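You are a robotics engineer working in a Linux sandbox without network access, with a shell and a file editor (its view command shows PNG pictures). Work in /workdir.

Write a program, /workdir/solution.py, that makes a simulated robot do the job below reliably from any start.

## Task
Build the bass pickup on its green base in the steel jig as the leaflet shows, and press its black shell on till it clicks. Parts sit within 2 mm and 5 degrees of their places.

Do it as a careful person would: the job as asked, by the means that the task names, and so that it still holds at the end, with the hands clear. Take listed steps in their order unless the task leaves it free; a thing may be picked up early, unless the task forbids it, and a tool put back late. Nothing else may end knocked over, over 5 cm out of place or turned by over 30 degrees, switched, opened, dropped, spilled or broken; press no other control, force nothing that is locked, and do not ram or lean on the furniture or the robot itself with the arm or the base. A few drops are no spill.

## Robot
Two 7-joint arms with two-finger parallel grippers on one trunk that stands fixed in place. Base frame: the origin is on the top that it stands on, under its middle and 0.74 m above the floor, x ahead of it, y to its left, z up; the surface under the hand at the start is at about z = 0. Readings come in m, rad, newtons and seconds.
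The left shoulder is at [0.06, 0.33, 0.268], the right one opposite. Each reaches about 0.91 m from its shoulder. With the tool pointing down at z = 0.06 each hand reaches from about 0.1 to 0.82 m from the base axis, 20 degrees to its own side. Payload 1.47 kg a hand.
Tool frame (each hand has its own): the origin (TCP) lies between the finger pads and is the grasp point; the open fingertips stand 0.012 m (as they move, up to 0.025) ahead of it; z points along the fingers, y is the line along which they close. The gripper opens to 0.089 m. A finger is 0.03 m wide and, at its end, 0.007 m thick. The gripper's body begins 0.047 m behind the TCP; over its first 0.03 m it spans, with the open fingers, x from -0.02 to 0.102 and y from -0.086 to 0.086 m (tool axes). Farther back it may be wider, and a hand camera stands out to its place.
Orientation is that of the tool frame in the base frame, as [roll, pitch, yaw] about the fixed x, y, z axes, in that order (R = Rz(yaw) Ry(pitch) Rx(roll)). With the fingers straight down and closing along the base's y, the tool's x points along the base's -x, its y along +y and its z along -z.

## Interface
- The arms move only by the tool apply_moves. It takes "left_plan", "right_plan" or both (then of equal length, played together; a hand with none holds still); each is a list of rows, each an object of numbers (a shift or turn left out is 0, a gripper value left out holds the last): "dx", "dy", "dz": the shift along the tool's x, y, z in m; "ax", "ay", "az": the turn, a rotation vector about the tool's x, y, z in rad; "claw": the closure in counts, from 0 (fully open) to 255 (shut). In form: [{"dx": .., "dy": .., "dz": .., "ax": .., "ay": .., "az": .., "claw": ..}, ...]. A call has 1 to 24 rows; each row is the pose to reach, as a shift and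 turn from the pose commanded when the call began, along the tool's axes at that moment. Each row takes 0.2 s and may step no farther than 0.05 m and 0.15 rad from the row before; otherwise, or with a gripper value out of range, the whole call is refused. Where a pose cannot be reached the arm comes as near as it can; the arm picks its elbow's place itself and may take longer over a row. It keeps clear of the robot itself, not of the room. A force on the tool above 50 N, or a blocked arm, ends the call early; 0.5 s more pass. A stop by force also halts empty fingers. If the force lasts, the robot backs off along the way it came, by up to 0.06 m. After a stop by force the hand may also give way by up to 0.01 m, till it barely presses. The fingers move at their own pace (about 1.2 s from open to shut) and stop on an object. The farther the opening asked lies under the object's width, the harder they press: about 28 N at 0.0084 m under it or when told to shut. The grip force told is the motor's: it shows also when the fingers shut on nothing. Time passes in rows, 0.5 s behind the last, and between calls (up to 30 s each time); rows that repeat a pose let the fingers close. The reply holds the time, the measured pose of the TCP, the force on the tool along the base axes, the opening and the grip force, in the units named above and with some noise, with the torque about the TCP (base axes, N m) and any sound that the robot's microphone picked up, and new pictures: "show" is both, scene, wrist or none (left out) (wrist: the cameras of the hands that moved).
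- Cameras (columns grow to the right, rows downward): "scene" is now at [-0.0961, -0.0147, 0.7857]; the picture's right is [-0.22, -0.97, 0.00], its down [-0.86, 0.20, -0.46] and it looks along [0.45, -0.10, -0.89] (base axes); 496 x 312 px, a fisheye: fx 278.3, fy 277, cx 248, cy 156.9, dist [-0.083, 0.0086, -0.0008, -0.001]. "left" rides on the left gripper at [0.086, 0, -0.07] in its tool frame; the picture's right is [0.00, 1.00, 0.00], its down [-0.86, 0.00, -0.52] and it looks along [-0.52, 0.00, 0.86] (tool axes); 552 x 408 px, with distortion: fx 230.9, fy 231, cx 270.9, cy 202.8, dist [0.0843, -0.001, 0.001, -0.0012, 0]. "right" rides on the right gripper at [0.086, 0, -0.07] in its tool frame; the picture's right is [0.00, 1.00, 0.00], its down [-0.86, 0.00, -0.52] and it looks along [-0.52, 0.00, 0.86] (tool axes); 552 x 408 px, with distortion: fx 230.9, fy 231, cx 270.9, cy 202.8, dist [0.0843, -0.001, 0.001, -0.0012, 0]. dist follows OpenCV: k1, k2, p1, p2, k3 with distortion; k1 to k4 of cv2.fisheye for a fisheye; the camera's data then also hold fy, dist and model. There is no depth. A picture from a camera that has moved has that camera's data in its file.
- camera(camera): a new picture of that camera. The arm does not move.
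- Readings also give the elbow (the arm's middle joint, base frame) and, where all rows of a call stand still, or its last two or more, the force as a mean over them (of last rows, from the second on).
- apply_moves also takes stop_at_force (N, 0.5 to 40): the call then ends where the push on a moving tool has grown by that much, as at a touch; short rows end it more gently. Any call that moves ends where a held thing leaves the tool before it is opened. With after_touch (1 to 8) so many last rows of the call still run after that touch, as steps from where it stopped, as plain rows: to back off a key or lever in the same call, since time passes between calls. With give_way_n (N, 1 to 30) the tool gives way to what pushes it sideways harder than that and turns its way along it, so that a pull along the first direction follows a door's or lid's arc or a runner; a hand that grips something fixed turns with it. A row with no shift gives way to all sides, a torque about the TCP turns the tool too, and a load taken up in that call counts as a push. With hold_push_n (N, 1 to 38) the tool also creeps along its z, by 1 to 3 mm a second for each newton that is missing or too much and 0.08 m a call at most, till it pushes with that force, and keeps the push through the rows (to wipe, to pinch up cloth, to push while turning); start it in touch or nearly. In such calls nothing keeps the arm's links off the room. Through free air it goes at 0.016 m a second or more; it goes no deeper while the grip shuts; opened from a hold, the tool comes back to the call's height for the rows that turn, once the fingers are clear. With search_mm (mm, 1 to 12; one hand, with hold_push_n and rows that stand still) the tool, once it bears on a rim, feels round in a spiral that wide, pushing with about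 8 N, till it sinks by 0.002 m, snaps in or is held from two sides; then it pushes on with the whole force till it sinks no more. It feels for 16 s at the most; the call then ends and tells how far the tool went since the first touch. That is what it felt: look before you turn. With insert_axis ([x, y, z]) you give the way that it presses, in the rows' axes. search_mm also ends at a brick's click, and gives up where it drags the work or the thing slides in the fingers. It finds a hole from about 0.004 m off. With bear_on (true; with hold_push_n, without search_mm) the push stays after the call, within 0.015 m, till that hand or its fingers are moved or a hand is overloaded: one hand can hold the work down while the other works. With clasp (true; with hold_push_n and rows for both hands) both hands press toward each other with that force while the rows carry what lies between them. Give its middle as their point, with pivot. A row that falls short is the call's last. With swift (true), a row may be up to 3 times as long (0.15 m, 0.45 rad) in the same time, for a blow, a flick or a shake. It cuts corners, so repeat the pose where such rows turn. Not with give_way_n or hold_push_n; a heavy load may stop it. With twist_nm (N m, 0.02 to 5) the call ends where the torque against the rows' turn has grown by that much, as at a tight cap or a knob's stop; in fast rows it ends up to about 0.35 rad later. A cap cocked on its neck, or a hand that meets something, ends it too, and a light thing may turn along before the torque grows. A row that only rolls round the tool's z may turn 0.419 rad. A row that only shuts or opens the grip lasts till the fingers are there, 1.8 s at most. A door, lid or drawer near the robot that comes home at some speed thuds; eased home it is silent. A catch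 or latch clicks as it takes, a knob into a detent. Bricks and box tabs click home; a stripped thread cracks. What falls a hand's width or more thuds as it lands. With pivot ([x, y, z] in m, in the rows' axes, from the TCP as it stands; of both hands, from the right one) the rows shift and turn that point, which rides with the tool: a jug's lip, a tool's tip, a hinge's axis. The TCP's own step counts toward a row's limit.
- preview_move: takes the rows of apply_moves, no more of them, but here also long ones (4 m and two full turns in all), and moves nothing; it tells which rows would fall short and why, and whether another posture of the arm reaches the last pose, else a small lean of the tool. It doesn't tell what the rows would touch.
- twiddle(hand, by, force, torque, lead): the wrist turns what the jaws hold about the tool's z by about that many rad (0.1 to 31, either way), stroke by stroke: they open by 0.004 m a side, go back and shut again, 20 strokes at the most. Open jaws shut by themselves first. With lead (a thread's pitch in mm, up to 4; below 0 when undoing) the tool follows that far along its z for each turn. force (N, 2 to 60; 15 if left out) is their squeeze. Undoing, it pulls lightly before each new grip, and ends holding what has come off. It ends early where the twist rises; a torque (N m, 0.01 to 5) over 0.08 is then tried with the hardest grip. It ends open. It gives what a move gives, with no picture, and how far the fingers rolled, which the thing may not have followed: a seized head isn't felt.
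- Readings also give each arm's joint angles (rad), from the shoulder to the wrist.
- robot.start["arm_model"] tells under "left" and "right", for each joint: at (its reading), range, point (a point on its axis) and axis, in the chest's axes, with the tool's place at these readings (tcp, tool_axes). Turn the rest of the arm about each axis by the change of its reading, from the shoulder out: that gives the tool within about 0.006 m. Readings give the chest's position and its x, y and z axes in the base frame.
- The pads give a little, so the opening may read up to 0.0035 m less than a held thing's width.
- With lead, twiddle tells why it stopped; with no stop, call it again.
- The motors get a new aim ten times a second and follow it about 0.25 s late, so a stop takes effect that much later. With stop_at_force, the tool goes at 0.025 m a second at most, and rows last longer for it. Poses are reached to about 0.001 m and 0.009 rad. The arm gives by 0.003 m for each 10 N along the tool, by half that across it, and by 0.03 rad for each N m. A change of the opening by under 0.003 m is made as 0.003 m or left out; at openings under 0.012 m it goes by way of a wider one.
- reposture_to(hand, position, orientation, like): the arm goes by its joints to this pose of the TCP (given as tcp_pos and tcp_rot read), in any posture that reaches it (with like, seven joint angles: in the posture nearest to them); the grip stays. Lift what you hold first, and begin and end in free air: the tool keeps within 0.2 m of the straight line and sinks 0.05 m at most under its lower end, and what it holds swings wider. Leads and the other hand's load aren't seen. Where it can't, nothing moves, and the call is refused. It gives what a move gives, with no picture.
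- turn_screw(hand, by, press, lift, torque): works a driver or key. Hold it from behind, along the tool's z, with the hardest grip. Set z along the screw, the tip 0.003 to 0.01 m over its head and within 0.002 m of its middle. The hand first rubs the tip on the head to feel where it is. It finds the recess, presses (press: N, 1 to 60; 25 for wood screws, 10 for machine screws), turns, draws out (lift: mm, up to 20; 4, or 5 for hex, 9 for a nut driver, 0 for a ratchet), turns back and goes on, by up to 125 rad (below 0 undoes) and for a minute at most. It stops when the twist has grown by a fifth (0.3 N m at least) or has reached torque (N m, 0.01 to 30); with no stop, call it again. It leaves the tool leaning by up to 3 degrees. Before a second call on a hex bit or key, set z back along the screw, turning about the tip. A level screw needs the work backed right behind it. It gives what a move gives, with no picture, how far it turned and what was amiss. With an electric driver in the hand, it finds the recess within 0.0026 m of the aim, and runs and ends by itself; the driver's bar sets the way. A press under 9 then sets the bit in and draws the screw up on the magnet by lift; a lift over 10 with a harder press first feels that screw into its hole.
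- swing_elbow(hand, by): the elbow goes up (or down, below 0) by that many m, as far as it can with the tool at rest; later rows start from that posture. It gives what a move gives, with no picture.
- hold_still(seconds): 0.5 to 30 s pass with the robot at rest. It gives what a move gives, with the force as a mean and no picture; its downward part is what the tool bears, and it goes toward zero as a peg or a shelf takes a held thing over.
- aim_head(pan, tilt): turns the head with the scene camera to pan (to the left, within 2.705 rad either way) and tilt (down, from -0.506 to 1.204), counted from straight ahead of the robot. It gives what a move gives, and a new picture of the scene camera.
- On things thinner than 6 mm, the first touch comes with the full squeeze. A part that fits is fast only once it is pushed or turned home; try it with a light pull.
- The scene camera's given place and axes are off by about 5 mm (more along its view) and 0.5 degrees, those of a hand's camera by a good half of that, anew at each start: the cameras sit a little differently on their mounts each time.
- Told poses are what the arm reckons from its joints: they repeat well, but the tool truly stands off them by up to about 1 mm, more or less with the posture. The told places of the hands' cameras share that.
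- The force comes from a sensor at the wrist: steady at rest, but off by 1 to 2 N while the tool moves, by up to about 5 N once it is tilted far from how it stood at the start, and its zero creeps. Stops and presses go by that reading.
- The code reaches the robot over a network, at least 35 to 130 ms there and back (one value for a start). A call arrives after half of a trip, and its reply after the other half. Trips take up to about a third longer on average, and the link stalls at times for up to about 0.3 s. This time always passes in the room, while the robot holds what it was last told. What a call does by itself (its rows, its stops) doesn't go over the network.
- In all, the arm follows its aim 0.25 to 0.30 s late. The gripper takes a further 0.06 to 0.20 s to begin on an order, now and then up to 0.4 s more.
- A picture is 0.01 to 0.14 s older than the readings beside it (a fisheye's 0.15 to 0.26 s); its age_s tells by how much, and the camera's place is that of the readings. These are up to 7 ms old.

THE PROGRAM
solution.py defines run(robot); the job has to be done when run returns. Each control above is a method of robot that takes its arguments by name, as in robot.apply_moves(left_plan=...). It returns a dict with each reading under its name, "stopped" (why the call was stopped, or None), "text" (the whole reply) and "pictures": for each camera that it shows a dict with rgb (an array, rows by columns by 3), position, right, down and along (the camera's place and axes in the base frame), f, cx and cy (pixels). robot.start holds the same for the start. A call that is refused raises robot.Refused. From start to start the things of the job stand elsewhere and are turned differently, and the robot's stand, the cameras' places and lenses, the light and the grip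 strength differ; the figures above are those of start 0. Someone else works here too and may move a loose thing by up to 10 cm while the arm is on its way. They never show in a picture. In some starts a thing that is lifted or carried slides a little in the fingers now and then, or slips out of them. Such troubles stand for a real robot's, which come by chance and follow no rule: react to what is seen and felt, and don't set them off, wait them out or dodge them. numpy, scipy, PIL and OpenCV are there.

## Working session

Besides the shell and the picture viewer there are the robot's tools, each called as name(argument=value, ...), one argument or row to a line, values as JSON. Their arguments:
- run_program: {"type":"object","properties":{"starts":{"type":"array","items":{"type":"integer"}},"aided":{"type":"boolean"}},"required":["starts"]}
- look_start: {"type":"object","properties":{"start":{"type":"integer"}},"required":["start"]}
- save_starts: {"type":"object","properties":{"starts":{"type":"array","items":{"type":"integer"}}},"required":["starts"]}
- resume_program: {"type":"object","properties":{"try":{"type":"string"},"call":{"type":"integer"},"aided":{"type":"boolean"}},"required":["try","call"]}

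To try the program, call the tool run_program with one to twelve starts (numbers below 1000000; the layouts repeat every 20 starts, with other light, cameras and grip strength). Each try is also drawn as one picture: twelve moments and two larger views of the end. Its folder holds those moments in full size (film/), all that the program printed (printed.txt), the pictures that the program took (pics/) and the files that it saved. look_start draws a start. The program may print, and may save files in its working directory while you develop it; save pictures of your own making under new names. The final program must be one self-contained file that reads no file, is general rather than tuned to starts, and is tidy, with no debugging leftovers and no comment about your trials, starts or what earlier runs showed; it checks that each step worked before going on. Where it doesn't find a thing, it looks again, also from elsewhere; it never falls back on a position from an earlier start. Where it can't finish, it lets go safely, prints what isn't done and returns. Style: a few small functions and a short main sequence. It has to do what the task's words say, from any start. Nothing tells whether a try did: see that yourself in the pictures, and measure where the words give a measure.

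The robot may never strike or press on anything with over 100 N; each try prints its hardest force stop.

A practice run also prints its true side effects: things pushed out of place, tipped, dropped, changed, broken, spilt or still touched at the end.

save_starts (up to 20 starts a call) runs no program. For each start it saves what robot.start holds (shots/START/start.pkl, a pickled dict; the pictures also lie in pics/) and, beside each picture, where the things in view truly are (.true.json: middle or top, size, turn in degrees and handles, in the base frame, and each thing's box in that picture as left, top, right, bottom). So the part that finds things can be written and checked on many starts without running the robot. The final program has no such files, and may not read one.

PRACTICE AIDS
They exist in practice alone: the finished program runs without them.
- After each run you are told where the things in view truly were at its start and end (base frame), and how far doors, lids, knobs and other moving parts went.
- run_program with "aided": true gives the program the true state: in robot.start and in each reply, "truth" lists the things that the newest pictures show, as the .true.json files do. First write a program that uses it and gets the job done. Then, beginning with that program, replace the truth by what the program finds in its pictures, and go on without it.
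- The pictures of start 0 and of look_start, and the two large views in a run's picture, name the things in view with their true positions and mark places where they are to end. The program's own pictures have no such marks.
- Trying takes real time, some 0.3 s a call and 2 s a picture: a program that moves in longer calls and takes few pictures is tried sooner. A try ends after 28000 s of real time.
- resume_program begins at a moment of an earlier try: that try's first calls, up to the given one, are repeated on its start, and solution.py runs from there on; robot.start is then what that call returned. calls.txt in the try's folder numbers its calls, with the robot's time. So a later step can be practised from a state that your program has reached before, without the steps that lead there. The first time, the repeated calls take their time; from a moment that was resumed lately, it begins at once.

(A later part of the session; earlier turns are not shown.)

run_program(
  starts=[101,121,141,161,104,107,110,113,116,119,122,125],
)

```text
start 101: the program ran to its end; ended at 331 s after 175 calls; force stops 0; side effects: none; picture: runs/063_start101/film.png
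truly, at the start (base frame, m): ferrite bar middle [0.303, 0.236, 0.018], turned -81.0 degrees; keeper bar middle [0.358, 0.244, 0.018], turned -81.0 degrees; keeper bar middle [0.412, 0.253, 0.018], turned -81.0 degrees; pickup coil middle [0.229, -0.044, 0.006], turned 31.0 degrees; pickup coil middle [0.396, 0.043, 0.006], turned -161.0 degrees; pole piece middle [0.485, 0.234, 0.008], turned -81.0 degrees; pole piece middle [0.346, -0.244, 0.008], turned 178.0 degrees; pole piece middle [0.498, -0.161, 0.008], turned 75.0 degrees; pole piece middle [0.377, 0.163, 0.008], turned 97.0 degrees; pole piece middle [0.481, 0.044, 0.008], turned 130.0 degrees; pole piece middle [0.342, -0.019, 0.008], turned 160.0 degrees; pole piece middle [0.398, 0.108, 0.008], turned 168.0 degrees; pickup shell middle [0.106, 0.156, 0.011], turned 102.0 degrees; ribbed board middle [0.358, 0.244, 0.007], turned -81.0 degrees; pole stand middle [0.416, -0.11, 0.006], turned -90.0 degrees; scrap tray middle [0.366, 0.51, 0.014], turned -90.0 degrees
truly, at the end (base frame, m): ferrite bar middle [0.291, 0.09, 0.019], turned -90.0 degrees; keeper bar middle [0.304, 0.089, 0.019], turned -90.0 degrees; keeper bar middle [0.28, 0.09, 0.019], turned 90.0 degrees; pickup coil middle [0.229, -0.044, 0.006], turned 31.0 degrees; pickup coil middle [0.396, 0.043, 0.006], turned -161.0 degrees; pole piece middle [0.485, 0.234, 0.008], turned -81.0 degrees; pole piece middle [0.204, 0.094, 0.008], turned 160.0 degrees; pole piece middle [0.377, 0.163, 0.008], turned 97.0 degrees; pole piece middle [0.481, 0.044, 0.008], turned 130.0 degrees; pole piece middle [0.342, -0.019, 0.008], turned 160.0 degrees; pole piece middle [0.398, 0.108, 0.008], turned 168.0 degrees; pickup shell middle [0.106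, 0.156, 0.011], turned 102.0 degrees; pickup base middle [0.291, 0.09, 0.023], turned -90.0 degrees; ribbed board middle [0.358, 0.244, 0.007], turned -81.0 degrees; pole stand middle [0.416, -0.11, 0.006], turned -90.0 degrees; leaflet middle [0.624, 0.127, 0.133], turned -90.0 degrees
calls 175 pics 51 cpu 35

start 121: the program ran to its end; ended at 310 s after 156 calls; force stops 0; side effects: none; picture: runs/063_start121/film.png
truly, at the start (base frame, m): ferrite bar middle [0.303, 0.235, 0.018], turned -81.0 degrees; keeper bar middle [0.358, 0.244, 0.018], turned -81.0 degrees; keeper bar middle [0.412, 0.253, 0.018], turned -81.0 degrees; pickup coil middle [0.229, -0.044, 0.006], turned 31.0 degrees; pickup coil middle [0.396, 0.043, 0.006], turned -161.0 degrees; pole piece middle [0.485, 0.234, 0.008], turned -81.0 degrees; pole piece middle [0.498, -0.161, 0.008], turned 75.0 degrees; pole piece middle [0.377, 0.163, 0.008], turned 97.0 degrees; pole piece middle [0.481, 0.044, 0.008], turned 130.0 degrees; pole piece middle [0.342, -0.019, 0.008], turned 160.0 degrees; pole piece middle [0.398, 0.108, 0.008], turned 168.0 degrees; pickup shell middle [0.106, 0.156, 0.011], turned 102.0 degrees; leaflet middle [0.624, 0.127, 0.133], turned -90.0 degrees; pole stand middle [0.416, -0.11, 0.006], turned -90.0 degrees; ribbed board middle [0.358, 0.244, 0.007], turned -81.0 degrees; pickup base middle [0.291, 0.09, 0.023], turned -90.0 degrees
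truly, at the end (base frame, m): ferrite bar middle [0.292, 0.091, 0.019], turned -90.0 degrees; keeper bar middle [0.304, 0.091, 0.019], turned -90.0 degrees; keeper bar middle [0.28, 0.091, 0.019], turned 90.0 degrees; pickup coil middle [0.229, -0.044, 0.006], turned 31.0 degrees; pickup coil middle [0.396, 0.043, 0.006], turned -161.0 degrees; pole piece middle [0.485, 0.234, 0.008], turned -81.0 degrees; pole piece middle [0.204, 0.094, 0.008], turned 160.0 degrees; pole piece middle [0.377, 0.163, 0.008], turned 97.0 degrees; pole piece middle [0.481, 0.044, 0.008], turned 130.0 degrees; pole piece middle [0.342, -0.019, 0.008], turned 160.0 degrees; pole piece middle [0.398, 0.108, 0.008], turned 168.0 degrees; pickup shell middle [0.106, 0.156, 0.011], turned 102.0 degrees; pickup base middle [0.291, 0.09, 0.023], turned -90.0 degrees; ribbed board middle [0.358, 0.244, 0.007], turned -81.0 degrees; pole stand middle [0.416, -0.11, 0.006], turned -90.0 degrees; leaflet middle [0.624, 0.127, 0.133], turned -90.0 degrees
calls 156 pics 44 cpu 35

start 141: the program ran to its end; ended at 294 s after 160 calls; force stops 0; side effects: none; picture: runs/063_start141/film.png
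truly, at the start (base frame, m): ferrite bar middle [0.303, 0.235, 0.018], turned -81.0 degrees; keeper bar middle [0.358, 0.244, 0.018], turned -81.0 degrees; keeper bar middle [0.412, 0.253, 0.018], turned -81.0 degrees; pickup coil middle [0.229, -0.044, 0.006], turned 31.0 degrees; pickup coil middle [0.396, 0.043, 0.006], turned -161.0 degrees; pole piece middle [0.485, 0.234, 0.008], turned -81.0 degrees; pole piece middle [0.346, -0.244, 0.008], turned 178.0 degrees; pole piece middle [0.498, -0.161, 0.008], turned 75.0 degrees; pole piece middle [0.377, 0.163, 0.008], turned 97.0 degrees; pole piece middle [0.481, 0.044, 0.008], turned 130.0 degrees; pole piece middle [0.342, -0.019, 0.008], turned 160.0 degrees; pole piece middle [0.398, 0.108, 0.008], turned 168.0 degrees; pickup shell middle [0.106, 0.156, 0.011], turned 102.0 degrees; leaflet middle [0.624, 0.127, 0.133], turned -90.0 degrees; pole stand middle [0.416, -0.11, 0.006], turned -90.0 degrees; ribbed board middle [0.358, 0.244, 0.007], turned -81.0 degrees
truly, at the end (base frame, m): ferrite bar middle [0.292, 0.09, 0.019], turned -90.0 degrees; keeper bar middle [0.304, 0.09, 0.019], turned -90.0 degrees; keeper bar middle [0.28, 0.091, 0.019], turned 90.0 degrees; pickup coil middle [0.229, -0.044, 0.006], turned 31.0 degrees; pickup coil middle [0.406, 0.0, 0.006], turned -151.0 degrees; pole piece middle [0.485, 0.234, 0.008], turned -81.0 degrees; pole piece middle [0.204, 0.094, 0.008], turned 160.0 degrees; pole piece middle [0.377, 0.163, 0.008], turned 97.0 degrees; pole piece middle [0.481, 0.044, 0.008], turned 130.0 degrees; pole piece middle [0.342, -0.019, 0.008], turned 160.0 degrees; pole piece middle [0.398, 0.108, 0.008], turned 168.0 degrees; pickup shell middle [0.106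, 0.156, 0.011], turned 102.0 degrees; pickup base middle [0.291, 0.09, 0.023], turned -90.0 degrees; ribbed board middle [0.358, 0.244, 0.007], turned -81.0 degrees; pole stand middle [0.416, -0.11, 0.006], turned -90.0 degrees; leaflet middle [0.624, 0.127, 0.133], turned -90.0 degrees
calls 160 pics 47 cpu 34

start 161: the program ran to its end; ended at 318 s after 172 calls; force stops 0; side effects: none; picture: runs/063_start161/film.png
truly, at the start (base frame, m): ferrite bar middle [0.303, 0.235, 0.018], turned -81.0 degrees; keeper bar middle [0.358, 0.244, 0.018], turned -81.0 degrees; keeper bar middle [0.412, 0.253, 0.018], turned -81.0 degrees; pickup coil middle [0.229, -0.044, 0.006], turned 31.0 degrees; pickup coil middle [0.396, 0.043, 0.006], turned -161.0 degrees; pole piece middle [0.485, 0.234, 0.008], turned -81.0 degrees; pole piece middle [0.346, -0.244, 0.008], turned 178.0 degrees; pole piece middle [0.498, -0.161, 0.008], turned 75.0 degrees; pole piece middle [0.377, 0.163, 0.008], turned 97.0 degrees; pole piece middle [0.481, 0.044, 0.008], turned 130.0 degrees; pole piece middle [0.342, -0.019, 0.008], turned 160.0 degrees; pole piece middle [0.398, 0.108, 0.008], turned 168.0 degrees; pickup shell middle [0.106, 0.156, 0.011], turned 102.0 degrees; leaflet middle [0.624, 0.127, 0.133], turned -90.0 degrees; scrap tray middle [0.366, 0.51, 0.014], turned -90.0 degrees; pole stand middle [0.416, -0.11, 0.006], turned -90.0 degrees
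truly, at the end (base frame, m): ferrite bar middle [0.292, 0.09, 0.019], turned -90.0 degrees; keeper bar middle [0.304, 0.09, 0.019], turned -90.0 degrees; keeper bar middle [0.28, 0.09, 0.019], turned 90.0 degrees; pickup coil middle [0.229, -0.044, 0.006], turned 31.0 degrees; pickup coil middle [0.396, 0.043, 0.006], turned -161.0 degrees; pole piece middle [0.485, 0.234, 0.008], turned -81.0 degrees; pole piece middle [0.204, 0.094, 0.008], turned 160.0 degrees; pole piece middle [0.498, -0.161, 0.008], turned 75.0 degrees; pole piece middle [0.377, 0.163, 0.008], turned 97.0 degrees; pole piece middle [0.481, 0.044, 0.008], turned 130.0 degrees; pole piece middle [0.342, -0.019, 0.008], turned 160.0 degrees; pole piece middle [0.398, 0.108, 0.008], turned 168.0 degrees; pickup shell middle [0.106, 0.156, 0.011], turned 102.0 degrees; pickup base middle [0.291, 0.09, 0.023], turned -90.0 degrees; ribbed board middle [0.358, 0.244, 0.007], turned -81.0 degrees; pole stand middle [0.416, -0.11, 0.006], turned -90.0 degrees
calls 172 pics 50 cpu 35

start 104: the program ran to its end; ended at 552 s after 263 calls; force stops 0; side effects: none; picture: runs/063_start104/film.png
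truly, at the start (base frame, m): ferrite bar middle [0.274, 0.149, 0.018], turned -108.0 degrees; keeper bar middle [0.327, 0.132, 0.018], turned -108.0 degrees; keeper bar middle [0.379, 0.116, 0.018], turned -108.0 degrees; pickup coil middle [0.234, -0.168, 0.006], turned -4.0 degrees; pickup coil middle [0.132, 0.004, 0.006], turned -76.0 degrees; pole piece middle [0.466, -0.355, 0.008], turned 15.0 degrees; pole piece middle [0.459, -0.452, 0.008], turned -163.0 degrees; pole piece middle [0.336, -0.158, 0.008], turned 41.0 degrees; pole piece middle [0.419, 0.027, 0.008], turned 178.0 degrees; pole piece middle [0.317, -0.214, 0.008], turned -159.0 degrees; pickup shell middle [0.385, -0.061, 0.011], turned -91.0 degrees; leaflet middle [0.623, -0.068, 0.133], turned -89.0 degrees; ribbed board middle [0.327, 0.132, 0.007], turned -108.0 degrees; pickup base middle [0.291, -0.06, 0.023], turned -90.0 degrees; pole stand middle [0.416, -0.26, 0.006], turned -90.0 degrees; scrap tray middle [0.366, 0.36, 0.014], turned -90.0 degrees
truly, at the end (base frame, m): ferrite bar middle [0.291, -0.059, 0.019], turned -90.0 degrees; keeper bar middle [0.279, -0.059, 0.019], turned 90.0 degrees; keeper bar middle [0.303, -0.059, 0.019], turned 90.0 degrees; pickup coil middle [0.234, -0.168, 0.006], turned -4.0 degrees; pickup coil middle [0.132, 0.004, 0.006], turned -76.0 degrees; pole piece middle [0.336, -0.158, 0.008], turned 41.0 degrees; pole piece middle [0.419, 0.027, 0.008], turned 178.0 degrees; pole piece middle [0.223, -0.008, 0.008], turned -7.0 degrees; pole piece middle [0.155, -0.255, 0.008], turned -156.0 degrees; pickup shell middle [0.385, -0.061, 0.011], turned -91.0 degrees; pickup base middle [0.291, -0.059, 0.023], turned -90.0 degrees; ribbed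 board middle [0.327, 0.132, 0.007], turned -108.0 degrees; pole stand middle [0.416, -0.26, 0.006], turned -90.0 degrees; chrome plate middle [0.366, 0.56, 0.035], turned -90.0 degrees; leaflet middle [0.623, -0.068, 0.133], turned -89.0 degrees; scrap tray middle [0.366, 0.36, 0.014], turned -90.0 degrees
calls 263 pics 66 cpu 93

start 107: the program ran to its end; ended at 285 s after 156 calls; force stops 0; side effects: none; picture: runs/063_start107/film.png
truly, at the start (base frame, m): ferrite bar middle [0.262, 0.15, 0.018], turned -82.0 degrees; keeper bar middle [0.316, 0.158, 0.018], turned -82.0 degrees; keeper bar middle [0.371, 0.165, 0.018], turned -82.0 degrees; pickup coil middle [0.438, -0.078, 0.006], turned -7.0 degrees; pickup coil middle [0.413, 0.046, 0.006], turned 14.0 degrees; pole piece middle [0.482, -0.182, 0.008], turned -103.0 degrees; pole piece middle [0.484, 0.067, 0.008], turned 116.0 degrees; pole piece middle [0.238, -0.094, 0.008], turned 104.0 degrees; pole piece middle [0.367, -0.049, 0.008], turned -31.0 degrees; pole piece middle [0.322, -0.268, 0.008], turned -11.0 degrees; pickup shell middle [0.251, -0.174, 0.011], turned 42.0 degrees; leaflet middle [0.619, -0.031, 0.133], turned -88.0 degrees; ribbed board middle [0.316, 0.158, 0.007], turned -82.0 degrees; pole stand middle [0.416, -0.21, 0.006], turned -90.0 degrees; pickup base middle [0.291, -0.01, 0.023], turned -90.0 degrees; scrap tray middle [0.366, 0.41, 0.014], turned -90.0 degrees
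truly, at the end (base frame, m): ferrite bar middle [0.292, -0.01, 0.019], turned -90.0 degrees; keeper bar middle [0.28, -0.01, 0.019], turned -90.0 degrees; keeper bar middle [0.304, -0.009, 0.019], turned -90.0 degrees; pickup coil middle [0.438, -0.078, 0.006], turned -7.0 degrees; pickup coil middle [0.413, 0.046, 0.006], turned 14.0 degrees; pole piece middle [0.128, 0.048, 0.008], turned 5.0 degrees; pole piece middle [0.203, -0.008, 0.008], turned -139.0 degrees; pole piece middle [0.482, -0.182, 0.008], turned -103.0 degrees; pole piece middle [0.484, 0.067, 0.008], turned 116.0 degrees; pole piece middle [0.15, -0.057, 0.008], turned -137.0 degrees; pole piece middle [0.238, -0.094, 0.008], turned 104.0 degrees; pole piece middle [0.367, -0.049, 0.008], turned -31.0 degrees; pickup shell middle [0.251, -0.174, 0.011], turned 42.0 degrees; pickup base middle [0.291, -0.01, 0.023], turned -90.0 degrees; ribbed board middle [0.316, 0.158, 0.007], turned -82.0 degrees; pole stand middle [0.416, -0.21, 0.006], turned -90.0 degrees
calls 156 pics 46 cpu 35

start 110: the program ran to its end; ended at 309 s after 159 calls; force stops 0; side effects: none; picture: runs/063_start110/film.png
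truly, at the start (base frame, m): ferrite bar middle [0.294, 0.215, 0.018], turned -73.0 degrees; keeper bar middle [0.346, 0.231, 0.018], turned -73.0 degrees; keeper bar middle [0.399, 0.247, 0.018], turned -73.0 degrees; pickup coil middle [0.409, 0.021, 0.006], turned 157.0 degrees; pickup coil middle [0.163, -0.08, 0.006], turned -91.0 degrees; pole piece middle [0.508, -0.222, 0.008], turned -161.0 degrees; pole piece middle [0.304, -0.07, 0.008], turned -103.0 degrees; pole piece middle [0.205, 0.151, 0.008], turned 88.0 degrees; pole piece middle [0.212, -0.101, 0.008], turned -138.0 degrees; pole piece middle [0.478, -0.211, 0.008], turned -74.0 degrees; pole piece middle [0.373, -0.043, 0.008], turned -18.0 degrees; pole piece middle [0.514, -0.177, 0.008], turned 29.0 degrees; pickup shell middle [0.163, 0.03, 0.011], turned 106.0 degrees; leaflet middle [0.601, 0.082, 0.133], turned -99.0 degrees; ribbed board middle [0.346, 0.231, 0.007], turned -73.0 degrees; pickup base middle [0.291, 0.04, 0.023], turned -90.0 degrees
truly, at the end (base frame, m): ferrite bar middle [0.291, 0.041, 0.019], turned 90.0 degrees; keeper bar middle [0.28, 0.041, 0.019], turned 90.0 degrees; keeper bar middle [0.303, 0.041, 0.019], turned 90.0 degrees; pickup coil middle [0.409, 0.021, 0.006], turned 157.0 degrees; pickup coil middle [0.163, -0.08, 0.006], turned -91.0 degrees; pole piece middle [0.508, -0.222, 0.008], turned -161.0 degrees; pole piece middle [0.205, 0.151, 0.008], turned 88.0 degrees; pole piece middle [0.212, -0.101, 0.008], turned -138.0 degrees; pole piece middle [0.11, -0.179, 0.008], turned -16.0 degrees; pole piece middle [0.478, -0.211, 0.008], turned -74.0 degrees; pole piece middle [0.373, -0.043, 0.008], turned -18.0 degrees; pole piece middle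 [0.514, -0.177, 0.008], turned 29.0 degrees; pickup shell middle [0.163, 0.03, 0.011], turned 106.0 degrees; pickup base middle [0.291, 0.04, 0.023], turned -90.0 degrees; ribbed board middle [0.346, 0.231, 0.007], turned -73.0 degrees; pole stand middle [0.416, -0.16, 0.006], turned -90.0 degrees
calls 159 pics 44 cpu 34

start 113: the program ran to its end; ended at 689 s after 394 calls; force stops 0; side effects: none; picture: runs/063_start113/film.png
truly, at the start (base frame, m): ferrite bar middle [0.169, 0.236, 0.018], turned -106.0 degrees; keeper bar middle [0.222, 0.221, 0.018], turned -106.0 degrees; keeper bar middle [0.275, 0.206, 0.018], turned -106.0 degrees; pickup coil middle [0.109, -0.01, 0.006], turned -5.0 degrees; pickup coil middle [0.325, -0.092, 0.006], turned -170.0 degrees; pole piece middle [0.293, -0.265, 0.008], turned 113.0 degrees; pole piece middle [0.343, 0.033, 0.008], turned 138.0 degrees; pole piece middle [0.359, 0.178, 0.008], turned 68.0 degrees; pole piece middle [0.27, -0.151, 0.008], turned 93.0 degrees; pickup shell middle [0.399, 0.037, 0.011], turned -99.0 degrees; leaflet middle [0.564, -0.013, 0.133], turned -85.0 degrees; pole stand middle [0.366, -0.21, 0.006], turned -90.0 degrees; ribbed board middle [0.222, 0.221, 0.007], turned -106.0 degrees; pickup base middle [0.241, -0.01, 0.023], turned -90.0 degrees; scrap tray middle [0.316, 0.41, 0.014], turned -90.0 degrees
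truly, at the end (base frame, m): ferrite bar middle [0.241, -0.01, 0.019], turned 90.0 degrees; keeper bar middle [0.229, -0.01, 0.019], turned 90.0 degrees; keeper bar middle [0.254, -0.01, 0.019], turned 90.0 degrees; pickup coil middle [0.109, -0.01, 0.006], turned -5.0 degrees; pickup coil middle [0.325, -0.092, 0.006], turned -170.0 degrees; pole piece middle [0.005, -0.112, 0.008], turned -127.0 degrees; pole piece middle [0.343, 0.033, 0.008], turned 138.0 degrees; pole piece middle [0.125, -0.085, 0.008], turned 130.0 degrees; pickup shell middle [0.399, 0.037, 0.011], turned -99.0 degrees; pickup base middle [0.241, -0.01, 0.023], turned -90.0 degrees; ribbed board middle [0.222, 0.221, 0.007], turned -106.0 degrees; pole stand middle [0.366, -0.21, 0.006], turned -90.0 degrees; leaflet middle [0.564, -0.013, 0.133], turned -85.0 degrees; scrap tray middle [0.316, 0.41, 0.014], turned -90.0 degrees; leaflet middle [0.59, 0.61, 0.133], turned -90.0 degrees
the keeper bar is not in the fingers
the keeper bar is not in the fingers
the keeper bar on its edge is no longer under the hand
the keeper bar on its edge is not in the fingers
the keeper bar on its edge is not in the fingers
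calls 372 pics 105 cpu 162

start 116: the program ran to its end; ended at 281 s after 150 calls; force stops 0; side effects: none; picture: runs/063_start116/film.png
truly, at the start (base frame, m): ferrite bar middle [0.213, 0.258, 0.018], turned -72.0 degrees; keeper bar middle [0.265, 0.275, 0.018], turned -72.0 degrees; keeper bar middle [0.317, 0.292, 0.018], turned -72.0 degrees; pickup coil middle [0.165, -0.049, 0.006], turned 124.0 degrees; pickup coil middle [0.275, -0.132, 0.006], turned -73.0 degrees; pole piece middle [0.476, -0.072, 0.008], turned 180.0 degrees; pole piece middle [0.398, 0.014, 0.008], turned 155.0 degrees; pole piece middle [0.306, 0.149, 0.008], turned 167.0 degrees; pole piece middle [0.268, 0.15, 0.008], turned 104.0 degrees; pickup shell middle [0.459, 0.0, 0.011], turned 76.0 degrees; pole stand middle [0.416, -0.16, 0.006], turned -90.0 degrees; leaflet middle [0.619, -0.029, 0.133], turned -87.0 degrees; pickup base middle [0.291, 0.04, 0.023], turned -90.0 degrees; ribbed board middle [0.265, 0.275, 0.007], turned -72.0 degrees; scrap tray middle [0.366, 0.46, 0.014], turned -90.0 degrees
truly, at the end (base frame, m): ferrite bar middle [0.292, 0.041, 0.019], turned 90.0 degrees; keeper bar middle [0.28, 0.04, 0.019], turned 90.0 degrees; keeper bar middle [0.304, 0.041, 0.019], turned -90.0 degrees; pickup coil middle [0.165, -0.049, 0.006], turned 124.0 degrees; pickup coil middle [0.275, -0.132, 0.006], turned -73.0 degrees; pole piece middle [0.231, -0.089, 0.008], turned -96.0 degrees; pole piece middle [0.224, 0.016, 0.008], turned -155.0 degrees; pole piece middle [0.476, -0.072, 0.008], turned 180.0 degrees; pole piece middle [0.398, 0.014, 0.008], turned 155.0 degrees; pole piece middle [0.251, 0.192, 0.008],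 turned 166.0 degrees; pole piece middle [0.268, 0.15, 0.008], turned 104.0 degrees; pickup shell middle [0.459, 0.0, 0.011], turned 76.0 degrees; pickup base middle [0.291, 0.041, 0.023], turned -90.0 degrees; pole stand middle [0.416, -0.16, 0.006], turned -90.0 degrees; ribbed board middle [0.265, 0.275, 0.007], turned -72.0 degrees; leaflet middle [0.619, -0.029, 0.133], turned -87.0 degrees
calls 150 pics 44 cpu 37

start 119: the program ran to its end; ended at 322 s after 172 calls; force stops 0; side effects: none; picture: runs/063_start119/film.png
truly, at the start (base frame, m): ferrite bar middle [0.096, 0.157, 0.018], turned -86.0 degrees; keeper bar middle [0.151, 0.161, 0.018], turned -86.0 degrees; keeper bar middle [0.205, 0.164, 0.018], turned -86.0 degrees; pickup coil middle [0.205, -0.288, 0.006], turned -161.0 degrees; pickup coil middle [0.093, 0.048, 0.006], turned -61.0 degrees; pole piece middle [0.381, -0.146, 0.008], turned 33.0 degrees; pole piece middle [0.386, -0.335, 0.008], turned -126.0 degrees; pole piece middle [0.326, -0.109, 0.008], turned -37.0 degrees; pole piece middle [0.271, -0.092, 0.008], turned 29.0 degrees; pole piece middle [0.378, -0.039, 0.008], turned -1.0 degrees; pickup shell middle [0.33, 0.124, 0.011], turned 29.0 degrees; leaflet middle [0.53, -0.042, 0.133], turned -90.0 degrees; pole stand middle [0.316, -0.21, 0.006], turned -90.0 degrees; pickup base middle [0.191, -0.01, 0.023], turned -90.0 degrees
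truly, at the end (base frame, m): ferrite bar middle [0.191, -0.01, 0.019], turned -90.0 degrees; keeper bar middle [0.179, -0.011, 0.019], turned 90.0 degrees; keeper bar middle [0.203, -0.011, 0.019], turned 90.0 degrees; pickup coil middle [0.205, -0.288, 0.006], turned -161.0 degrees; pickup coil middle [0.093, 0.048, 0.006], turned -61.0 degrees; pole piece middle [0.381, -0.146, 0.008], turned 33.0 degrees; pole piece middle [0.141, -0.112, 0.008], turned -132.0 degrees; pole piece middle [0.326, -0.109, 0.008], turned -37.0 degrees; pole piece middle [0.271, -0.092, 0.008], turned 29.0 degrees; pole piece middle [0.378, -0.039, 0.008], turned -1.0 degrees; pickup shell middle [0.33, 0.124, 0.011], turned 29.0 degrees; pickup base middle [0.191, -0.01, 0.023], turned -90.0 degrees; ribbed board middle [0.151, 0.161, 0.007], turned -86.0 degrees; pole stand middle [0.316, -0.21, 0.006], turned -90.0 degrees; leaflet middle [0.53, -0.042, 0.133], turned -90.0 degrees; scrap tray middle [0.266, 0.41, 0.014], turned -90.0 degrees
calls 172 pics 50 cpu 35

start 122: the program ran to its end; ended at 315 s after 161 calls; force stops 0; side effects: none; picture: runs/063_start122/film.png
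truly, at the start (base frame, m): ferrite bar middle [0.301, 0.276, 0.018], turned -111.0 degrees; keeper bar middle [0.353, 0.257, 0.018], turned -111.0 degrees; keeper bar middle [0.404, 0.237, 0.018], turned -111.0 degrees; pickup coil middle [0.402, -0.282, 0.006], turned 146.0 degrees; pickup coil middle [0.305, -0.161, 0.006], turned 83.0 degrees; pole piece middle [0.372, -0.005, 0.008], turned -86.0 degrees; pole piece middle [0.371, 0.089, 0.008], turned 116.0 degrees; pole piece middle [0.541, -0.274, 0.008], turned -100.0 degrees; pole piece middle [0.435, 0.035, 0.008], turned 102.0 degrees; pole piece middle [0.442, 0.084, 0.008], turned -28.0 degrees; pole piece middle [0.32, -0.083, 0.008], turned 132.0 degrees; pickup shell middle [0.164, 0.071, 0.011], turned 38.0 degrees; leaflet middle [0.605, 0.015, 0.133], turned -92.0 degrees; pole stand middle [0.416, -0.16, 0.006], turned -90.0 degrees; pickup base middle [0.291, 0.04, 0.023], turned -90.0 degrees; ribbed board middle [0.353, 0.257, 0.007], turned -111.0 degrees
truly, at the end (base frame, m): ferrite bar middle [0.292, 0.04, 0.019], turned -90.0 degrees; keeper bar middle [0.304, 0.04, 0.019], turned 90.0 degrees; keeper bar middle [0.279, 0.039, 0.019], turned 90.0 degrees; pickup coil middle [0.402, -0.282, 0.006], turned 146.0 degrees; pickup coil middle [0.305, -0.161, 0.006], turned 83.0 degrees; pole piece middle [0.121, 0.153, 0.008], turned -132.0 degrees; pole piece middle [0.372, -0.005, 0.008], turned -86.0 degrees; pole piece middle [0.371, 0.089, 0.008], turned 116.0 degrees; pole piece middle [0.435, 0.035, 0.008], turned 102.0 degrees; pole piece middle [0.442, 0.084, 0.008], turned -28.0 degrees; pickup shell middle [0.164, 0.071, 0.011], turned 38.0 degrees; pickup base middle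 [0.291, 0.04, 0.023], turned -90.0 degrees; ribbed board middle [0.353, 0.257, 0.007], turned -111.0 degrees; pole stand middle [0.416, -0.16, 0.006], turned -90.0 degrees; leaflet middle [0.605, 0.015, 0.133], turned -92.0 degrees; scrap tray middle [0.366, 0.46, 0.014], turned -90.0 degrees
calls 161 pics 44 cpu 35

start 125: the program ran to its end; ended at 382 s after 241 calls; force stops 0; side effects: none; picture: runs/063_start125/film.png
truly, at the start (base frame, m): ferrite bar middle [0.176, 0.283, 0.018], turned -119.0 degrees; keeper bar middle [0.224, 0.256, 0.018], turned -119.0 degrees; keeper bar middle [0.272, 0.229, 0.018], turned -119.0 degrees; pickup coil middle [0.102, -0.046, 0.006], turned 59.0 degrees; pickup coil middle [0.249, -0.177, 0.006], turned 15.0 degrees; pole piece middle [0.253, -0.1, 0.008], turned -173.0 degrees; pole piece middle [0.338, -0.019, 0.008], turned -127.0 degrees; pole piece middle [0.346, -0.266, 0.008], turned 49.0 degrees; pole piece middle [0.244, -0.067, 0.008], turned 84.0 degrees; pickup shell middle [0.385, 0.076, 0.011], turned 136.0 degrees; scrap tray middle [0.316, 0.46, 0.014], turned -90.0 degrees; leaflet middle [0.567, 0.012, 0.133], turned -89.0 degrees; dome knob middle [0.316, 0.608, 0.053], turned -90.0 degrees; knurled nut middle [0.316, 0.608, 0.039], turned -90.0 degrees; ribbed board middle [0.224, 0.256, 0.007], turned -119.0 degrees; pole stand middle [0.366, -0.16, 0.006], turned -90.0 degrees
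truly, at the end (base frame, m): ferrite bar middle [0.241, 0.04, 0.019], turned 90.0 degrees; keeper bar middle [0.229, 0.04, 0.019], turned -90.0 degrees; keeper bar middle [0.253, 0.04, 0.019], turned -90.0 degrees; pickup coil middle [0.102, -0.046, 0.006], turned 59.0 degrees; pickup coil middle [0.249, -0.177, 0.006], turned 15.0 degrees; pole piece middle [0.219, 0.134, 0.008], turned 22.0 degrees; pole piece middle [0.338, -0.019, 0.008], turned -127.0 degrees; pole piece middle [0.19, -0.068, 0.008], turned -130.0 degrees; pole piece middle [0.124, 0.07, 0.008], turned 29.0 degrees; pickup shell middle [0.385, 0.076, 0.011], turned 136.0 degrees; pickup base middle [0.241, 0.041, 0.023], turned -90.0 degrees; ribbed board middle [0.224, 0.256, 0.007], turned -119.0 degrees; pole stand middle [0.366, -0.16, 0.006], turned -90.0 degrees; leaflet middle [0.567, 0.012, 0.133], turned -89.0 degrees; scrap tray middle [0.316, 0.46, 0.014], turned -90.0 degrees; rusty plate middle [0.316, 0.85, 0.019], turned 0.0 degrees
calls 207 pics 54 cpu 50
```

```bash
cd /workdir; for d in runs/063_*; do grep -h ENDS $d/log.txt | sed "s/^/${d: -3} /" | cut -c1-110; done; grep -h -E "STOP|REFUSED|SETBACK|RETRACE" runs/063_*/log.txt | cut -c1-160 | head
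```

```text
101 92 ENDS keeper bar [10.0 10.0 10.0] [10.0 10.0 10.0 10.0 10.0 10.0 10.0 10.0 10.0]
101 130 ENDS keeper bar [10.0 10.0 10.0] [10.0 10.0 10.0 10.0 10.0 10.0 10.0 10.0 10.0]
101 175 ENDS ferrite bar [10.0 10.0 10.0] [10.0 10.0 10.0 10.0 10.0 10.0 10.0 10.0 10.0]
104 190 ENDS keeper bar [10.0 10.0 10.0] [10.0 10.0 10.0 10.0 10.0 10.0 10.0 10.0 10.0]
104 226 ENDS keeper bar [10.0 10.0 10.0] [10.0 10.0 10.0 10.0 10.0 10.0 10.0 10.0 10.0]
104 263 ENDS ferrite bar [10.0 10.0 10.0] [10.0 10.0 10.0 10.0 10.0 10.0 10.0 10.0 10.0]
107 87 ENDS keeper bar [10.0 10.0 10.0] [10.0 10.0 10.0 10.0 10.0 10.0 10.0 10.0 10.0]
107 123 ENDS keeper bar [10.0 10.0 10.0] [10.0 10.0 10.0 10.0 10.0 10.0 10.0 10.0 10.0]
107 156 ENDS ferrite bar [10.0 10.0 10.0] [10.0 10.0 10.0 10.0 10.0 10.0 10.0 10.0 10.0]
110 91 ENDS keeper bar [10.0 10.0 10.0] [10.0 10.0 10.0 10.0 10.0 10.0 10.0 10.0 10.0]
110 128 ENDS keeper bar [10.0 10.0 10.0] [10.0 10.0 10.0 10.0 10.0 10.0 10.0 10.0 10.0]
110 159 ENDS ferrite bar [10.0 10.0 10.0] [10.0 10.0 10.0 10.0 10.0 10.0 10.0 10.0 10.0]
113 95 ENDS keeper bar [10.0 10.0 10.0] [10.0 10.0 10.0 10.0 10.0 10.0 10.0 10.0 10.0]
113 318 ENDS keeper bar [10.0 10.0 10.0] [10.0 10.0 10.0 10.0 10.0 10.0 10.0 10.0 10.0]
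113 372 ENDS ferrite bar [10.0 10.0 10.0] [10.0 10.0 10.0 10.0 10.0 10.0 10.0 10.0 10.0]
116 85 ENDS keeper bar [10.0 10.0 10.0] [10.0 10.0 10.0 10.0 10.0 10.0 10.0 10.0 10.0]
116 116 ENDS keeper bar [10.0 10.0 10.0] [10.0 10.0 10.0 10.0 10.0 10.0 10.0 10.0 10.0]
116 150 ENDS ferrite bar [10.0 10.0 10.0] [10.0 10.0 10.0 10.0 10.0 10.0 10.0 10.0 10.0]
119 91 ENDS keeper bar [10.0 10.0 10.0] [10.0 10.0 10.0 10.0 10.0 10.0 10.0 10.0 10.0]
119 123 ENDS keeper bar [10.0 10.0 10.0] [10.0 10.0 10.0 10.0 10.0 10.0 10.0 10.0 10.0]
119 172 ENDS ferrite bar [10.0 10.0 10.0] [10.0 10.0 10.0 10.0 10.0 10.0 10.0 10.0 10.0]
121 93 ENDS keeper bar [10.0 10.0 10.0] [10.0 10.0 10.0 10.0 10.0 10.0 10.0 10.0 10.0]
121 125 ENDS keeper bar [10.0 10.0 10.0] [10.0 10.0 10.0 10.0 10.0 10.0 10.0 10.0 10.0]
121 156 ENDS ferrite bar [10.0 10.0 10.0] [10.0 10.0 10.0 10.0 10.0 10.0 10.0 10.0 10.0]
122 92 ENDS keeper bar [10.0 10.0 10.0] [10.0 10.0 10.0 10.0 10.0 10.0 10.0 10.0 10.0]
122 130 ENDS keeper bar [9.8 9.9 9.7] [9.9 9.6 10.0 10.0 9.8 10.0 9.8 9.6 9.8]
122 161 ENDS ferrite bar [10.0 10.0 10.0] [10.0 10.0 10.0 10.0 10.0 10.0 10.0 10.0 10.0]
125 106 ENDS keeper bar [10.0 10.0 10.0] [10.0 10.0 10.0 10.0 10.0 10.0 10.0 10.0 10.0]
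125 137 ENDS keeper bar [10.0 10.0 10.0] [10.0 10.0 10.0 10.0 10.0 10.0 10.0 10.0 10.0]
125 207 ENDS ferrite bar [10.0 10.0 10.0] [10.0 10.0 10.0 10.0 10.0 10.0 10.0 10.0 10.0]
141 96 ENDS keeper bar [10.0 10.0 10.0] [10.0 10.0 10.0 10.0 10.0 10.0 10.0 10.0 10.0]
141 127 ENDS keeper bar [10.0 10.0 10.0] [10.0 10.0 10.0 10.0 10.0 10.0 10.0 10.0 10.0]
141 160 ENDS ferrite bar [10.0 10.0 10.0] [10.0 10.0 10.0 10.0 10.0 10.0 10.0 10.0 10.0]
161 92 ENDS keeper bar [10.0 10.0 10.0] [10.0 10.0 10.0 10.0 10.0 10.0 10.0 10.0 10.0]
161 129 ENDS keeper bar [10.0 10.0 10.0] [10.0 10.0 10.0 10.0 10.0 10.0 10.0 10.0 10.0]
161 172 ENDS ferrite bar [10.0 10.0 10.0] [10.0 10.0 10.0 10.0 10.0 10.0 10.0 10.0 10.0]
146   RETRACE right <-18.2 -489.6 104.5|-179.9 -20.1 -0.3> <241.4 -45.8 104.8|180.0 -20.1 -30.0>
193   RETRACE left <206.8 -160.1 80.4|-180.0 0.0 16.5> <196.0 -163.7 70.3|180.0 -68.8 15.0>
194   RETRACE left <209.8 -159.2 75.0|-179.9 0.0 -73.6> <196.0 -163.7 70.3|180.0 -68.8 15.0>
195   RETRACE left <159.4 116.3 74.5|-180.0 -0.1 -73.6> <196.0 -163.7 70.3|180.0 -68.8 15.0>
196   RETRACE left <199.5 127.8 80.7|-179.9 -0.1 -163.3> <196.0 -163.7 70.3|180.0 -68.8 15.0>
197   RETRACE left <160.2 115.7 75.5|-179.8 0.2 106.5> <196.0 -163.7 70.3|180.0 -68.8 15.0>
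198   RETRACE left <231.7 115.4 78.5|-179.7 0.2 106.5> <196.0 -163.7 70.3|180.0 -68.8 15.0>
199   RETRACE left <243.5 76.5 79.7|179.9 0.0 108.0> <196.0 -163.7 70.3|180.0 -68.8 15.0>
200   RETRACE left <258.4 77.1 104.6|-179.8 -19.9 60.0> <196.0 -163.7 70.3|180.0 -68.8 15.0>
201   SETBACK left <228.2 338.6 201.3|-165.5 0.2 17.7> <196.0 -163.7 70.3|180.0 -68.8 15.0>
```

```bash
cd /workdir; grep -v -E "miss|  load|  base|stock" runs/063_start104/log.txt | cut -c1-150 | head -50; echo; grep -v -E "miss|  load|  base|stock" runs/063_start113/log.txt | cut -c1-150 | head -70
```

```text
1 scene (0.47 0.58)
15   plate 0.19 [-0.2 0.1 0.7]
16 jig right 4 <291.6 -60.2 0.2|-0.1 0.0 -90.1> 0.78 [-0.3 1.6 2.4 0.8 -1.8 -3.1]
39   plate 0.02 [-0.4 0.7 1.2]
40 jig left 4 <289.9 -60.0 0.0|-0.2 0.1 -90.5> 0.75 [1.3 -0.3 1.2 5.2 -0.3 8.2]
58 STEP 0 keeper bar
146   RETRACE right <-18.2 -489.6 104.5|-179.9 -20.1 -0.3> <241.4 -45.8 104.8|180.0 -20.1 -30.0>
159 pick keeper bar left <326.0 131.8 14.0|0.0 0.0 72.0> 0.93 0.00 0 0.00 0
164   fit <326.2 132.2 14.1|0.0 0.0 71.5> 0.57 1
167   down [0.1 0.1 0.1] [-0.1 0.3 0.0] False
175   in 17.56 14.50 [0.0 0.0 0.3] True
176   search 14.96 [-1.1 0.6] [0.3 -0.9 0.3] stopped in row 3 (left hand): it sank and bears again, or is
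186   shows 0 1.00
190 ENDS keeper bar [10.0 10.0 10.0] [10.0 10.0 10.0 10.0 10.0 10.0 10.0 10.0 10.0]
190 STEP 1 keeper bar
195 pick keeper bar left <378.0 114.8 14.0|0.0 0.0 72.0> 0.93 0.00 0 0.00 0
200   fit <378.0 115.7 14.8|0.0 0.0 71.3> 0.45 32
203   down [0.1 -0.1 0.1] [-0.2 0.3 0.2] False
210   in 17.81 14.53 [-0.2 0.6 0.5] True
211   search 15.31 [1.5 -0.6] [-0.9 1.0 1.1] stopped in row 3 (left hand): it sank and bears again, or is
222   shows 1 1.00
226 ENDS keeper bar [10.0 10.0 10.0] [10.0 10.0 10.0 10.0 10.0 10.0 10.0 10.0 10.0]
226 STEP 2 ferrite bar
231 pick ferrite bar left <274.5 149.3 14.0|0.0 0.0 72.0> 0.90 180.00 0 0.00 0
236   fit <273.6 148.3 14.0|-0.0 0.0 71.5> 0.67 1
239   down [-0.5 0.4 0.0] [0.0 0.5 0.5] False
248   in 18.56 18.55 [-0.2 0.7 1.2] True
259   shows 2 1.00
263 ENDS ferrite bar [10.0 10.0 10.0] [10.0 10.0 10.0 10.0 10.0 10.0 10.0 10.0 10.0]

1 scene (0.46 0.61)
14   plate 0.31 [0.0 -0.3 0.3]
15 jig right 4 <241.3 -9.2 0.3|-0.1 0.0 -90.4> 0.76 [3.3 -0.3 -1.3 -6.4 -7.7 6.7]
38   plate 0.16 [-0.2 -0.2 -0.1]
39 jig left 4 <240.9 -10.7 0.2|-0.1 0.1 -90.4> 0.79 [-0.2 -1.8 3.4 -5.0 -5.4 7.6]
57 STEP 0 keeper bar
62 pick keeper bar right <223.5 221.8 14.3|0.0 0.0 72.0> 0.86 180.00 0 0.00 -0.25
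67   fit <222.6 220.8 14.7|-0.0 -0.0 73.8> 0.60 1
70   down [-0.3 0.4 -0.4] [-0.1 0.3 0.0] False
82   in 15.44 15.16 [-0.3 0.0 0.7] True
91   shows 0 1.00
95 ENDS keeper bar [10.0 10.0 10.0] [10.0 10.0 10.0 10.0 10.0 10.0 10.0 10.0 10.0]
95 STEP 1 keeper bar
98 pick keeper bar right <275.5 207.8 14.3|0.0 0.0 72.0> 0.91 0.00 0 0.00 0
103   fit <275.9 207.1 14.1|0.0 0.0 73.8> 0.64 1
106   down [-0.3 0.4 -0.2] [-0.3 0.3 0.1] False
109   opening 0.00 <271.3 64.9 87.2|-179.8 -0.6 84.6> stopped (right hand): the held thing lef
109 !! the keeper bar is not in the fingers
113   lost []
120   shows 1 0.03
120   stray keeper bar <274.7 97.2 4.7|0.0 -7.2 -100.8> 0.27
127 pick keeper bar left <277.3 109.9 0.2|0.0 0.0 78.0> 0.81 0.00 0 0.00 0
132   fit <276.9 110.3 0.2|-0.0 0.0 77.3> 0.89 1
135   down [0.0 0.0 -0.3] [-0.3 -0.6 -0.3] False
137   opening 0.00 <277.0 110.3 78.4|-179.9 0.1 77.3> stopped in row 5 (left hand): the held t
137 !! the keeper bar is not in the fingers
141   lost []
149   shows 1 0.02
149   stray keeper bar <239.1 96.6 6.6|0.0 10.6 106.9> 0.16
157 pick keeper bar left <232.0 114.8 0.2|0.0 0.0 108.0> 0.77 0.00 0 0.00 0
162   fit <231.8 114.9 0.8|0.0 -0.0 106.5> 0.39 1
165   down [-0.5 0.3 -0.2] [-0.1 -0.2 -0.4] False
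169   put <160.0 115.8 0.0|0.0 0.0 106.7> [0.2 -0.1 -0.0] [-0.4 -0.2 -0.4] 6.80
174 pick keeper bar on its edge left <159.5 116.8 0.2|0.0 0.0 108.0> 0.82 180.00 0 0.00 0
179   fit <160.0 116.0 -0.2|-0.0 -0.0 106.2> 0.94 1
182   down [0.1 -0.6 1.2] [-0.3 0.0 -0.1] True
187   put <210.0 -159.2 0.0|0.0 0.0 -73.7> [0.0 0.0 -0.3] [-0.3 0.0 -0.1] 6.80
192 pick keeper bar on its edge left <211.0 -159.7 0.2|0.0 0.0 105.0> 0.79 -90.00 0 0 1.20
193   RETRACE left <206.8 -160.1 80.4|-180.0 0.0 16.5> <196.0 -163.7 70.3|180.0 -68.8 15.0>
194   RETRACE left <209.8 -159.2 75.0|-179.9 0.0 -73.6> <196.0 -163.7 70.3|180.0 -68.8 15.0>
195   RETRACE left <159.4 116.3 74.5|-180.0 -0.1 -73.6> <196.0 -163.7 70.3|180.0 -68.8 15.0>
196   RETRACE left <199.5 127.8 80.7|-179.9 -0.1 -163.3> <196.0 -163.7 70.3|180.0 -68.8 15.0>
197   RETRACE left <160.2 115.7 75.5|-179.8 0.2 106.5> <196.0 -163.7 70.3|180.0 -68.8 15.0>
198   RETRACE left <231.7 115.4 78.5|-179.7 0.2 106.5> <196.0 -163.7 70.3|180.0 -68.8 15.0>
199   RETRACE left <243.5 76.5 79.7|179.9 0.0 108.0> <196.0 -163.7 70.3|180.0 -68.8 15.0>
200   RETRACE left <258.4 77.1 104.6|-179.8 -19.9 60.0> <196.0 -163.7 70.3|180.0 -68.8 15.0>
201   SETBACK left <228.2 338.6 201.3|-165.5 0.2 17.7> <196.0 -163.7 70.3|180.0 -68.8 15.0>
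201 pick keeper bar on its edge left <211.0 -159.7 0.2|0.0 0.0 105.0> 0.79 180.00 0 0.00 0
207   fit <210.4 -159.1 0.1|0.0 -0.0 105.9> 0.00 1
207 !! the keeper bar on its edge is no longer under the hand
212   lost []
221   shows 1 0.03
221   stray keeper bar <163.9 98.0 0.9|-0.0 -2.8 -77.3> -0.00
227   REFUSED right [226.5 -221.2 80.0] (-0.01 -1.02 0.83 3.10 0.82 1.05 -1.80) it found no way there; nothing moved
228   REFUSED right [226.5 -221.2 80.0] (-0.01 -1.02 0.83 3.10 0.82 1.05 -1.80) it found no way there; nothing moved
228   REFUSED right [226.5 -221.2 80.0] (-0.01 -1.02 0.83 3.10 0.82 1.05 -1.80) it found no way there; nothing moved
229   REFUSED right [226.5 -221.2 80.0] (-0.01 -1.02 0.83 3.10 0.82 1.05 -1.80) it found no way there; nothing moved
230   REFUSED right [226.5 -221.2 80.0] (-0.01 -1.02 0.83 3.10 0.82 1.05 -1.80) it found no way there; nothing moved
231   REFUSED right [226.5 -221.2 80.0] (-0.01 -1.02 0.83 3.10 0.82 1.05 -1.80) it found no way there; nothing moved
231   REFUSED right [226.5 -221.2 80.0] (-0.01 -1.02 0.83 3.10 0.82 1.05 -1.80) it found no way there; nothing moved
231   REFUSED right [226.5 -221.2 80.0] (-0.01 -1.02 0.83 3.10 0.82 1.05 -1.80) it found no way there; nothing moved
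231   SETBACK right <227.8 -221.3 182.8|-175.4 4.6 92.9> <226.7 -220.8 80.0|180.0 0.0 105.0>
233 pick keeper bar right <236.5 -254.2 0.3|0.0 0.0 108.0> 0.76 180.00 0 0.00 0.50
239   fit <235.4 -253.6 1.8|-0.0 -0.0 107.7> 0.53 1
242   down [0.3 0.2 -0.1] [-0.1 0.2 0.1] False
244   REFUSED right [187.1 120.2 92.7] (0.74 0.65 0.65 1.66 -0.24 1.45 -2.77) it found no way there; nothing moved
244   REFUSED right [187.1 120.2 92.7] (0.62 0.72 0.81 1.65 -0.35 1.47 -2.69) it found no way there; nothing moved
244   REFUSED right [187.1 120.2 92.7] (0.59 0.74 0.85 1.65 -0.37 1.48 -2.67) it found no way there; nothing moved
244   REFUSED right [187.1 120.2 92.7] (0.57 0.76 0.88 1.65 -0.39 1.49 -2.66) it found no way there; nothing moved
244   REFUSED right [187.1 120.2 92.7] (0.55 0.78 0.92 1.65 -0.42 1.50 -2.64) it found no way there; nothing moved
```

```bash
cd /workdir; grep stock runs/063_start104/log.txt | sed 's/|[^>]*>/>/g' | cut -c1-700; grep -v -E "miss|  load|  base|stock|REFUSED" runs/063_start113/log.txt | cut -c1-150 | sed -n '57,110p'; grep -c REFUSED runs/063_start113/log.txt
```

```text
50 stock ((shel <384.5 -61.2 0.0> 0.89) (coil <132.5 4.8 0.0> 0.85) (coil <234.5 -167.7 0.0> 0.76) (pole <467.0 -355.2 0.0> 0.89) (pole <222.5 -8.7 0.0> 0.78) (pole <459.5 -451.2 0.0> 0.75) (pole <419.0 25.8 0.0> 0.66) (pole <155.0 -254.7 0.0> 0.65) (pole <239.0 -235.2 0.0> 0.58) (pole <335.0 -157.2 0.0> 0.57) (pole <317.0 -212.7 0.0> 0.51))
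242   down [0.3 0.2 -0.1] [-0.1 0.2 0.1] False
244   SETBACK right <234.1 -248.7 83.3|180.0 -28.7 -72.3> <187.4 120.5 93.0|-180.0 -28.8 -117.3>
247   opening 0.00 <164.1 -108.3 120.0|162.4 12.5 53.0> stopped (right hand): the held thing lef
247 !! the keeper bar on its edge is not in the fingers
251   lost []
258   shows 1 0.03
258   stray keeper bar <163.9 96.3 0.7|0.0 -2.9 -75.3> -0.00
263 pick keeper bar right <183.6 -199.8 0.3|0.0 0.0 60.0> 0.69 0.00 0 0.00 -0.25
268   fit <184.2 -198.5 1.2|0.0 0.0 59.7> 0.52 1
271   down [0.3 0.3 -0.1] [-0.4 0.2 0.1] False
273   opening 0.00 <183.8 -199.5 82.2|-179.9 14.4 59.9> stopped in row 5 (right hand): the held 
273 !! the keeper bar on its edge is not in the fingers
277   lost []
284   shows 1 0.03
284   stray keeper bar <163.8 96.7 0.9|0.0 -3.0 -78.9> -0.00
288 pick keeper bar right <176.3 -190.5 0.3|0.0 0.0 18.0> 0.74 0.00 0 7.92 -0.25
293   fit <177.7 -190.1 0.3|-0.0 0.0 16.6> 0.65 1
296   down [-0.1 0.0 -0.4] [-0.2 0.3 0.0] False
305   in 14.85 14.81 [-0.7 0.2 0.6] True
314   shows 1 1.00
318 ENDS keeper bar [10.0 10.0 10.0] [10.0 10.0 10.0 10.0 10.0 10.0 10.0 10.0 10.0]
318 STEP 2 ferrite bar
324 pick ferrite bar left <169.0 234.8 14.2|0.0 0.0 72.0> 0.90 0.00 0 0.00 0.70
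329   fit <169.0 235.3 14.2|-0.0 -0.0 73.6> 0.93 1
332   down [0.3 -0.1 0.4] [-0.5 -0.3 -0.6] False
336   put <160.0 115.8 0.0|0.0 0.0 73.5> [0.2 -0.1 -0.1] [-0.8 -0.3 -0.2] 10.90
342 pick ferrite bar left <159.5 115.3 0.2|0.0 0.0 72.0> 0.74 0.00 0 0.00 0
347   fit <160.1 115.5 0.2|-0.0 -0.0 74.2> 0.49 1
350   down [-0.1 0.1 -0.7] [-0.6 0.0 -0.7] False
357   in 17.95 18.18 [-0.6 0.2 -0.6] True
368   shows 2 1.00
372 ENDS ferrite bar [10.0 10.0 10.0] [10.0 10.0 10.0 10.0 10.0 10.0 10.0 10.0 10.0]
22
```

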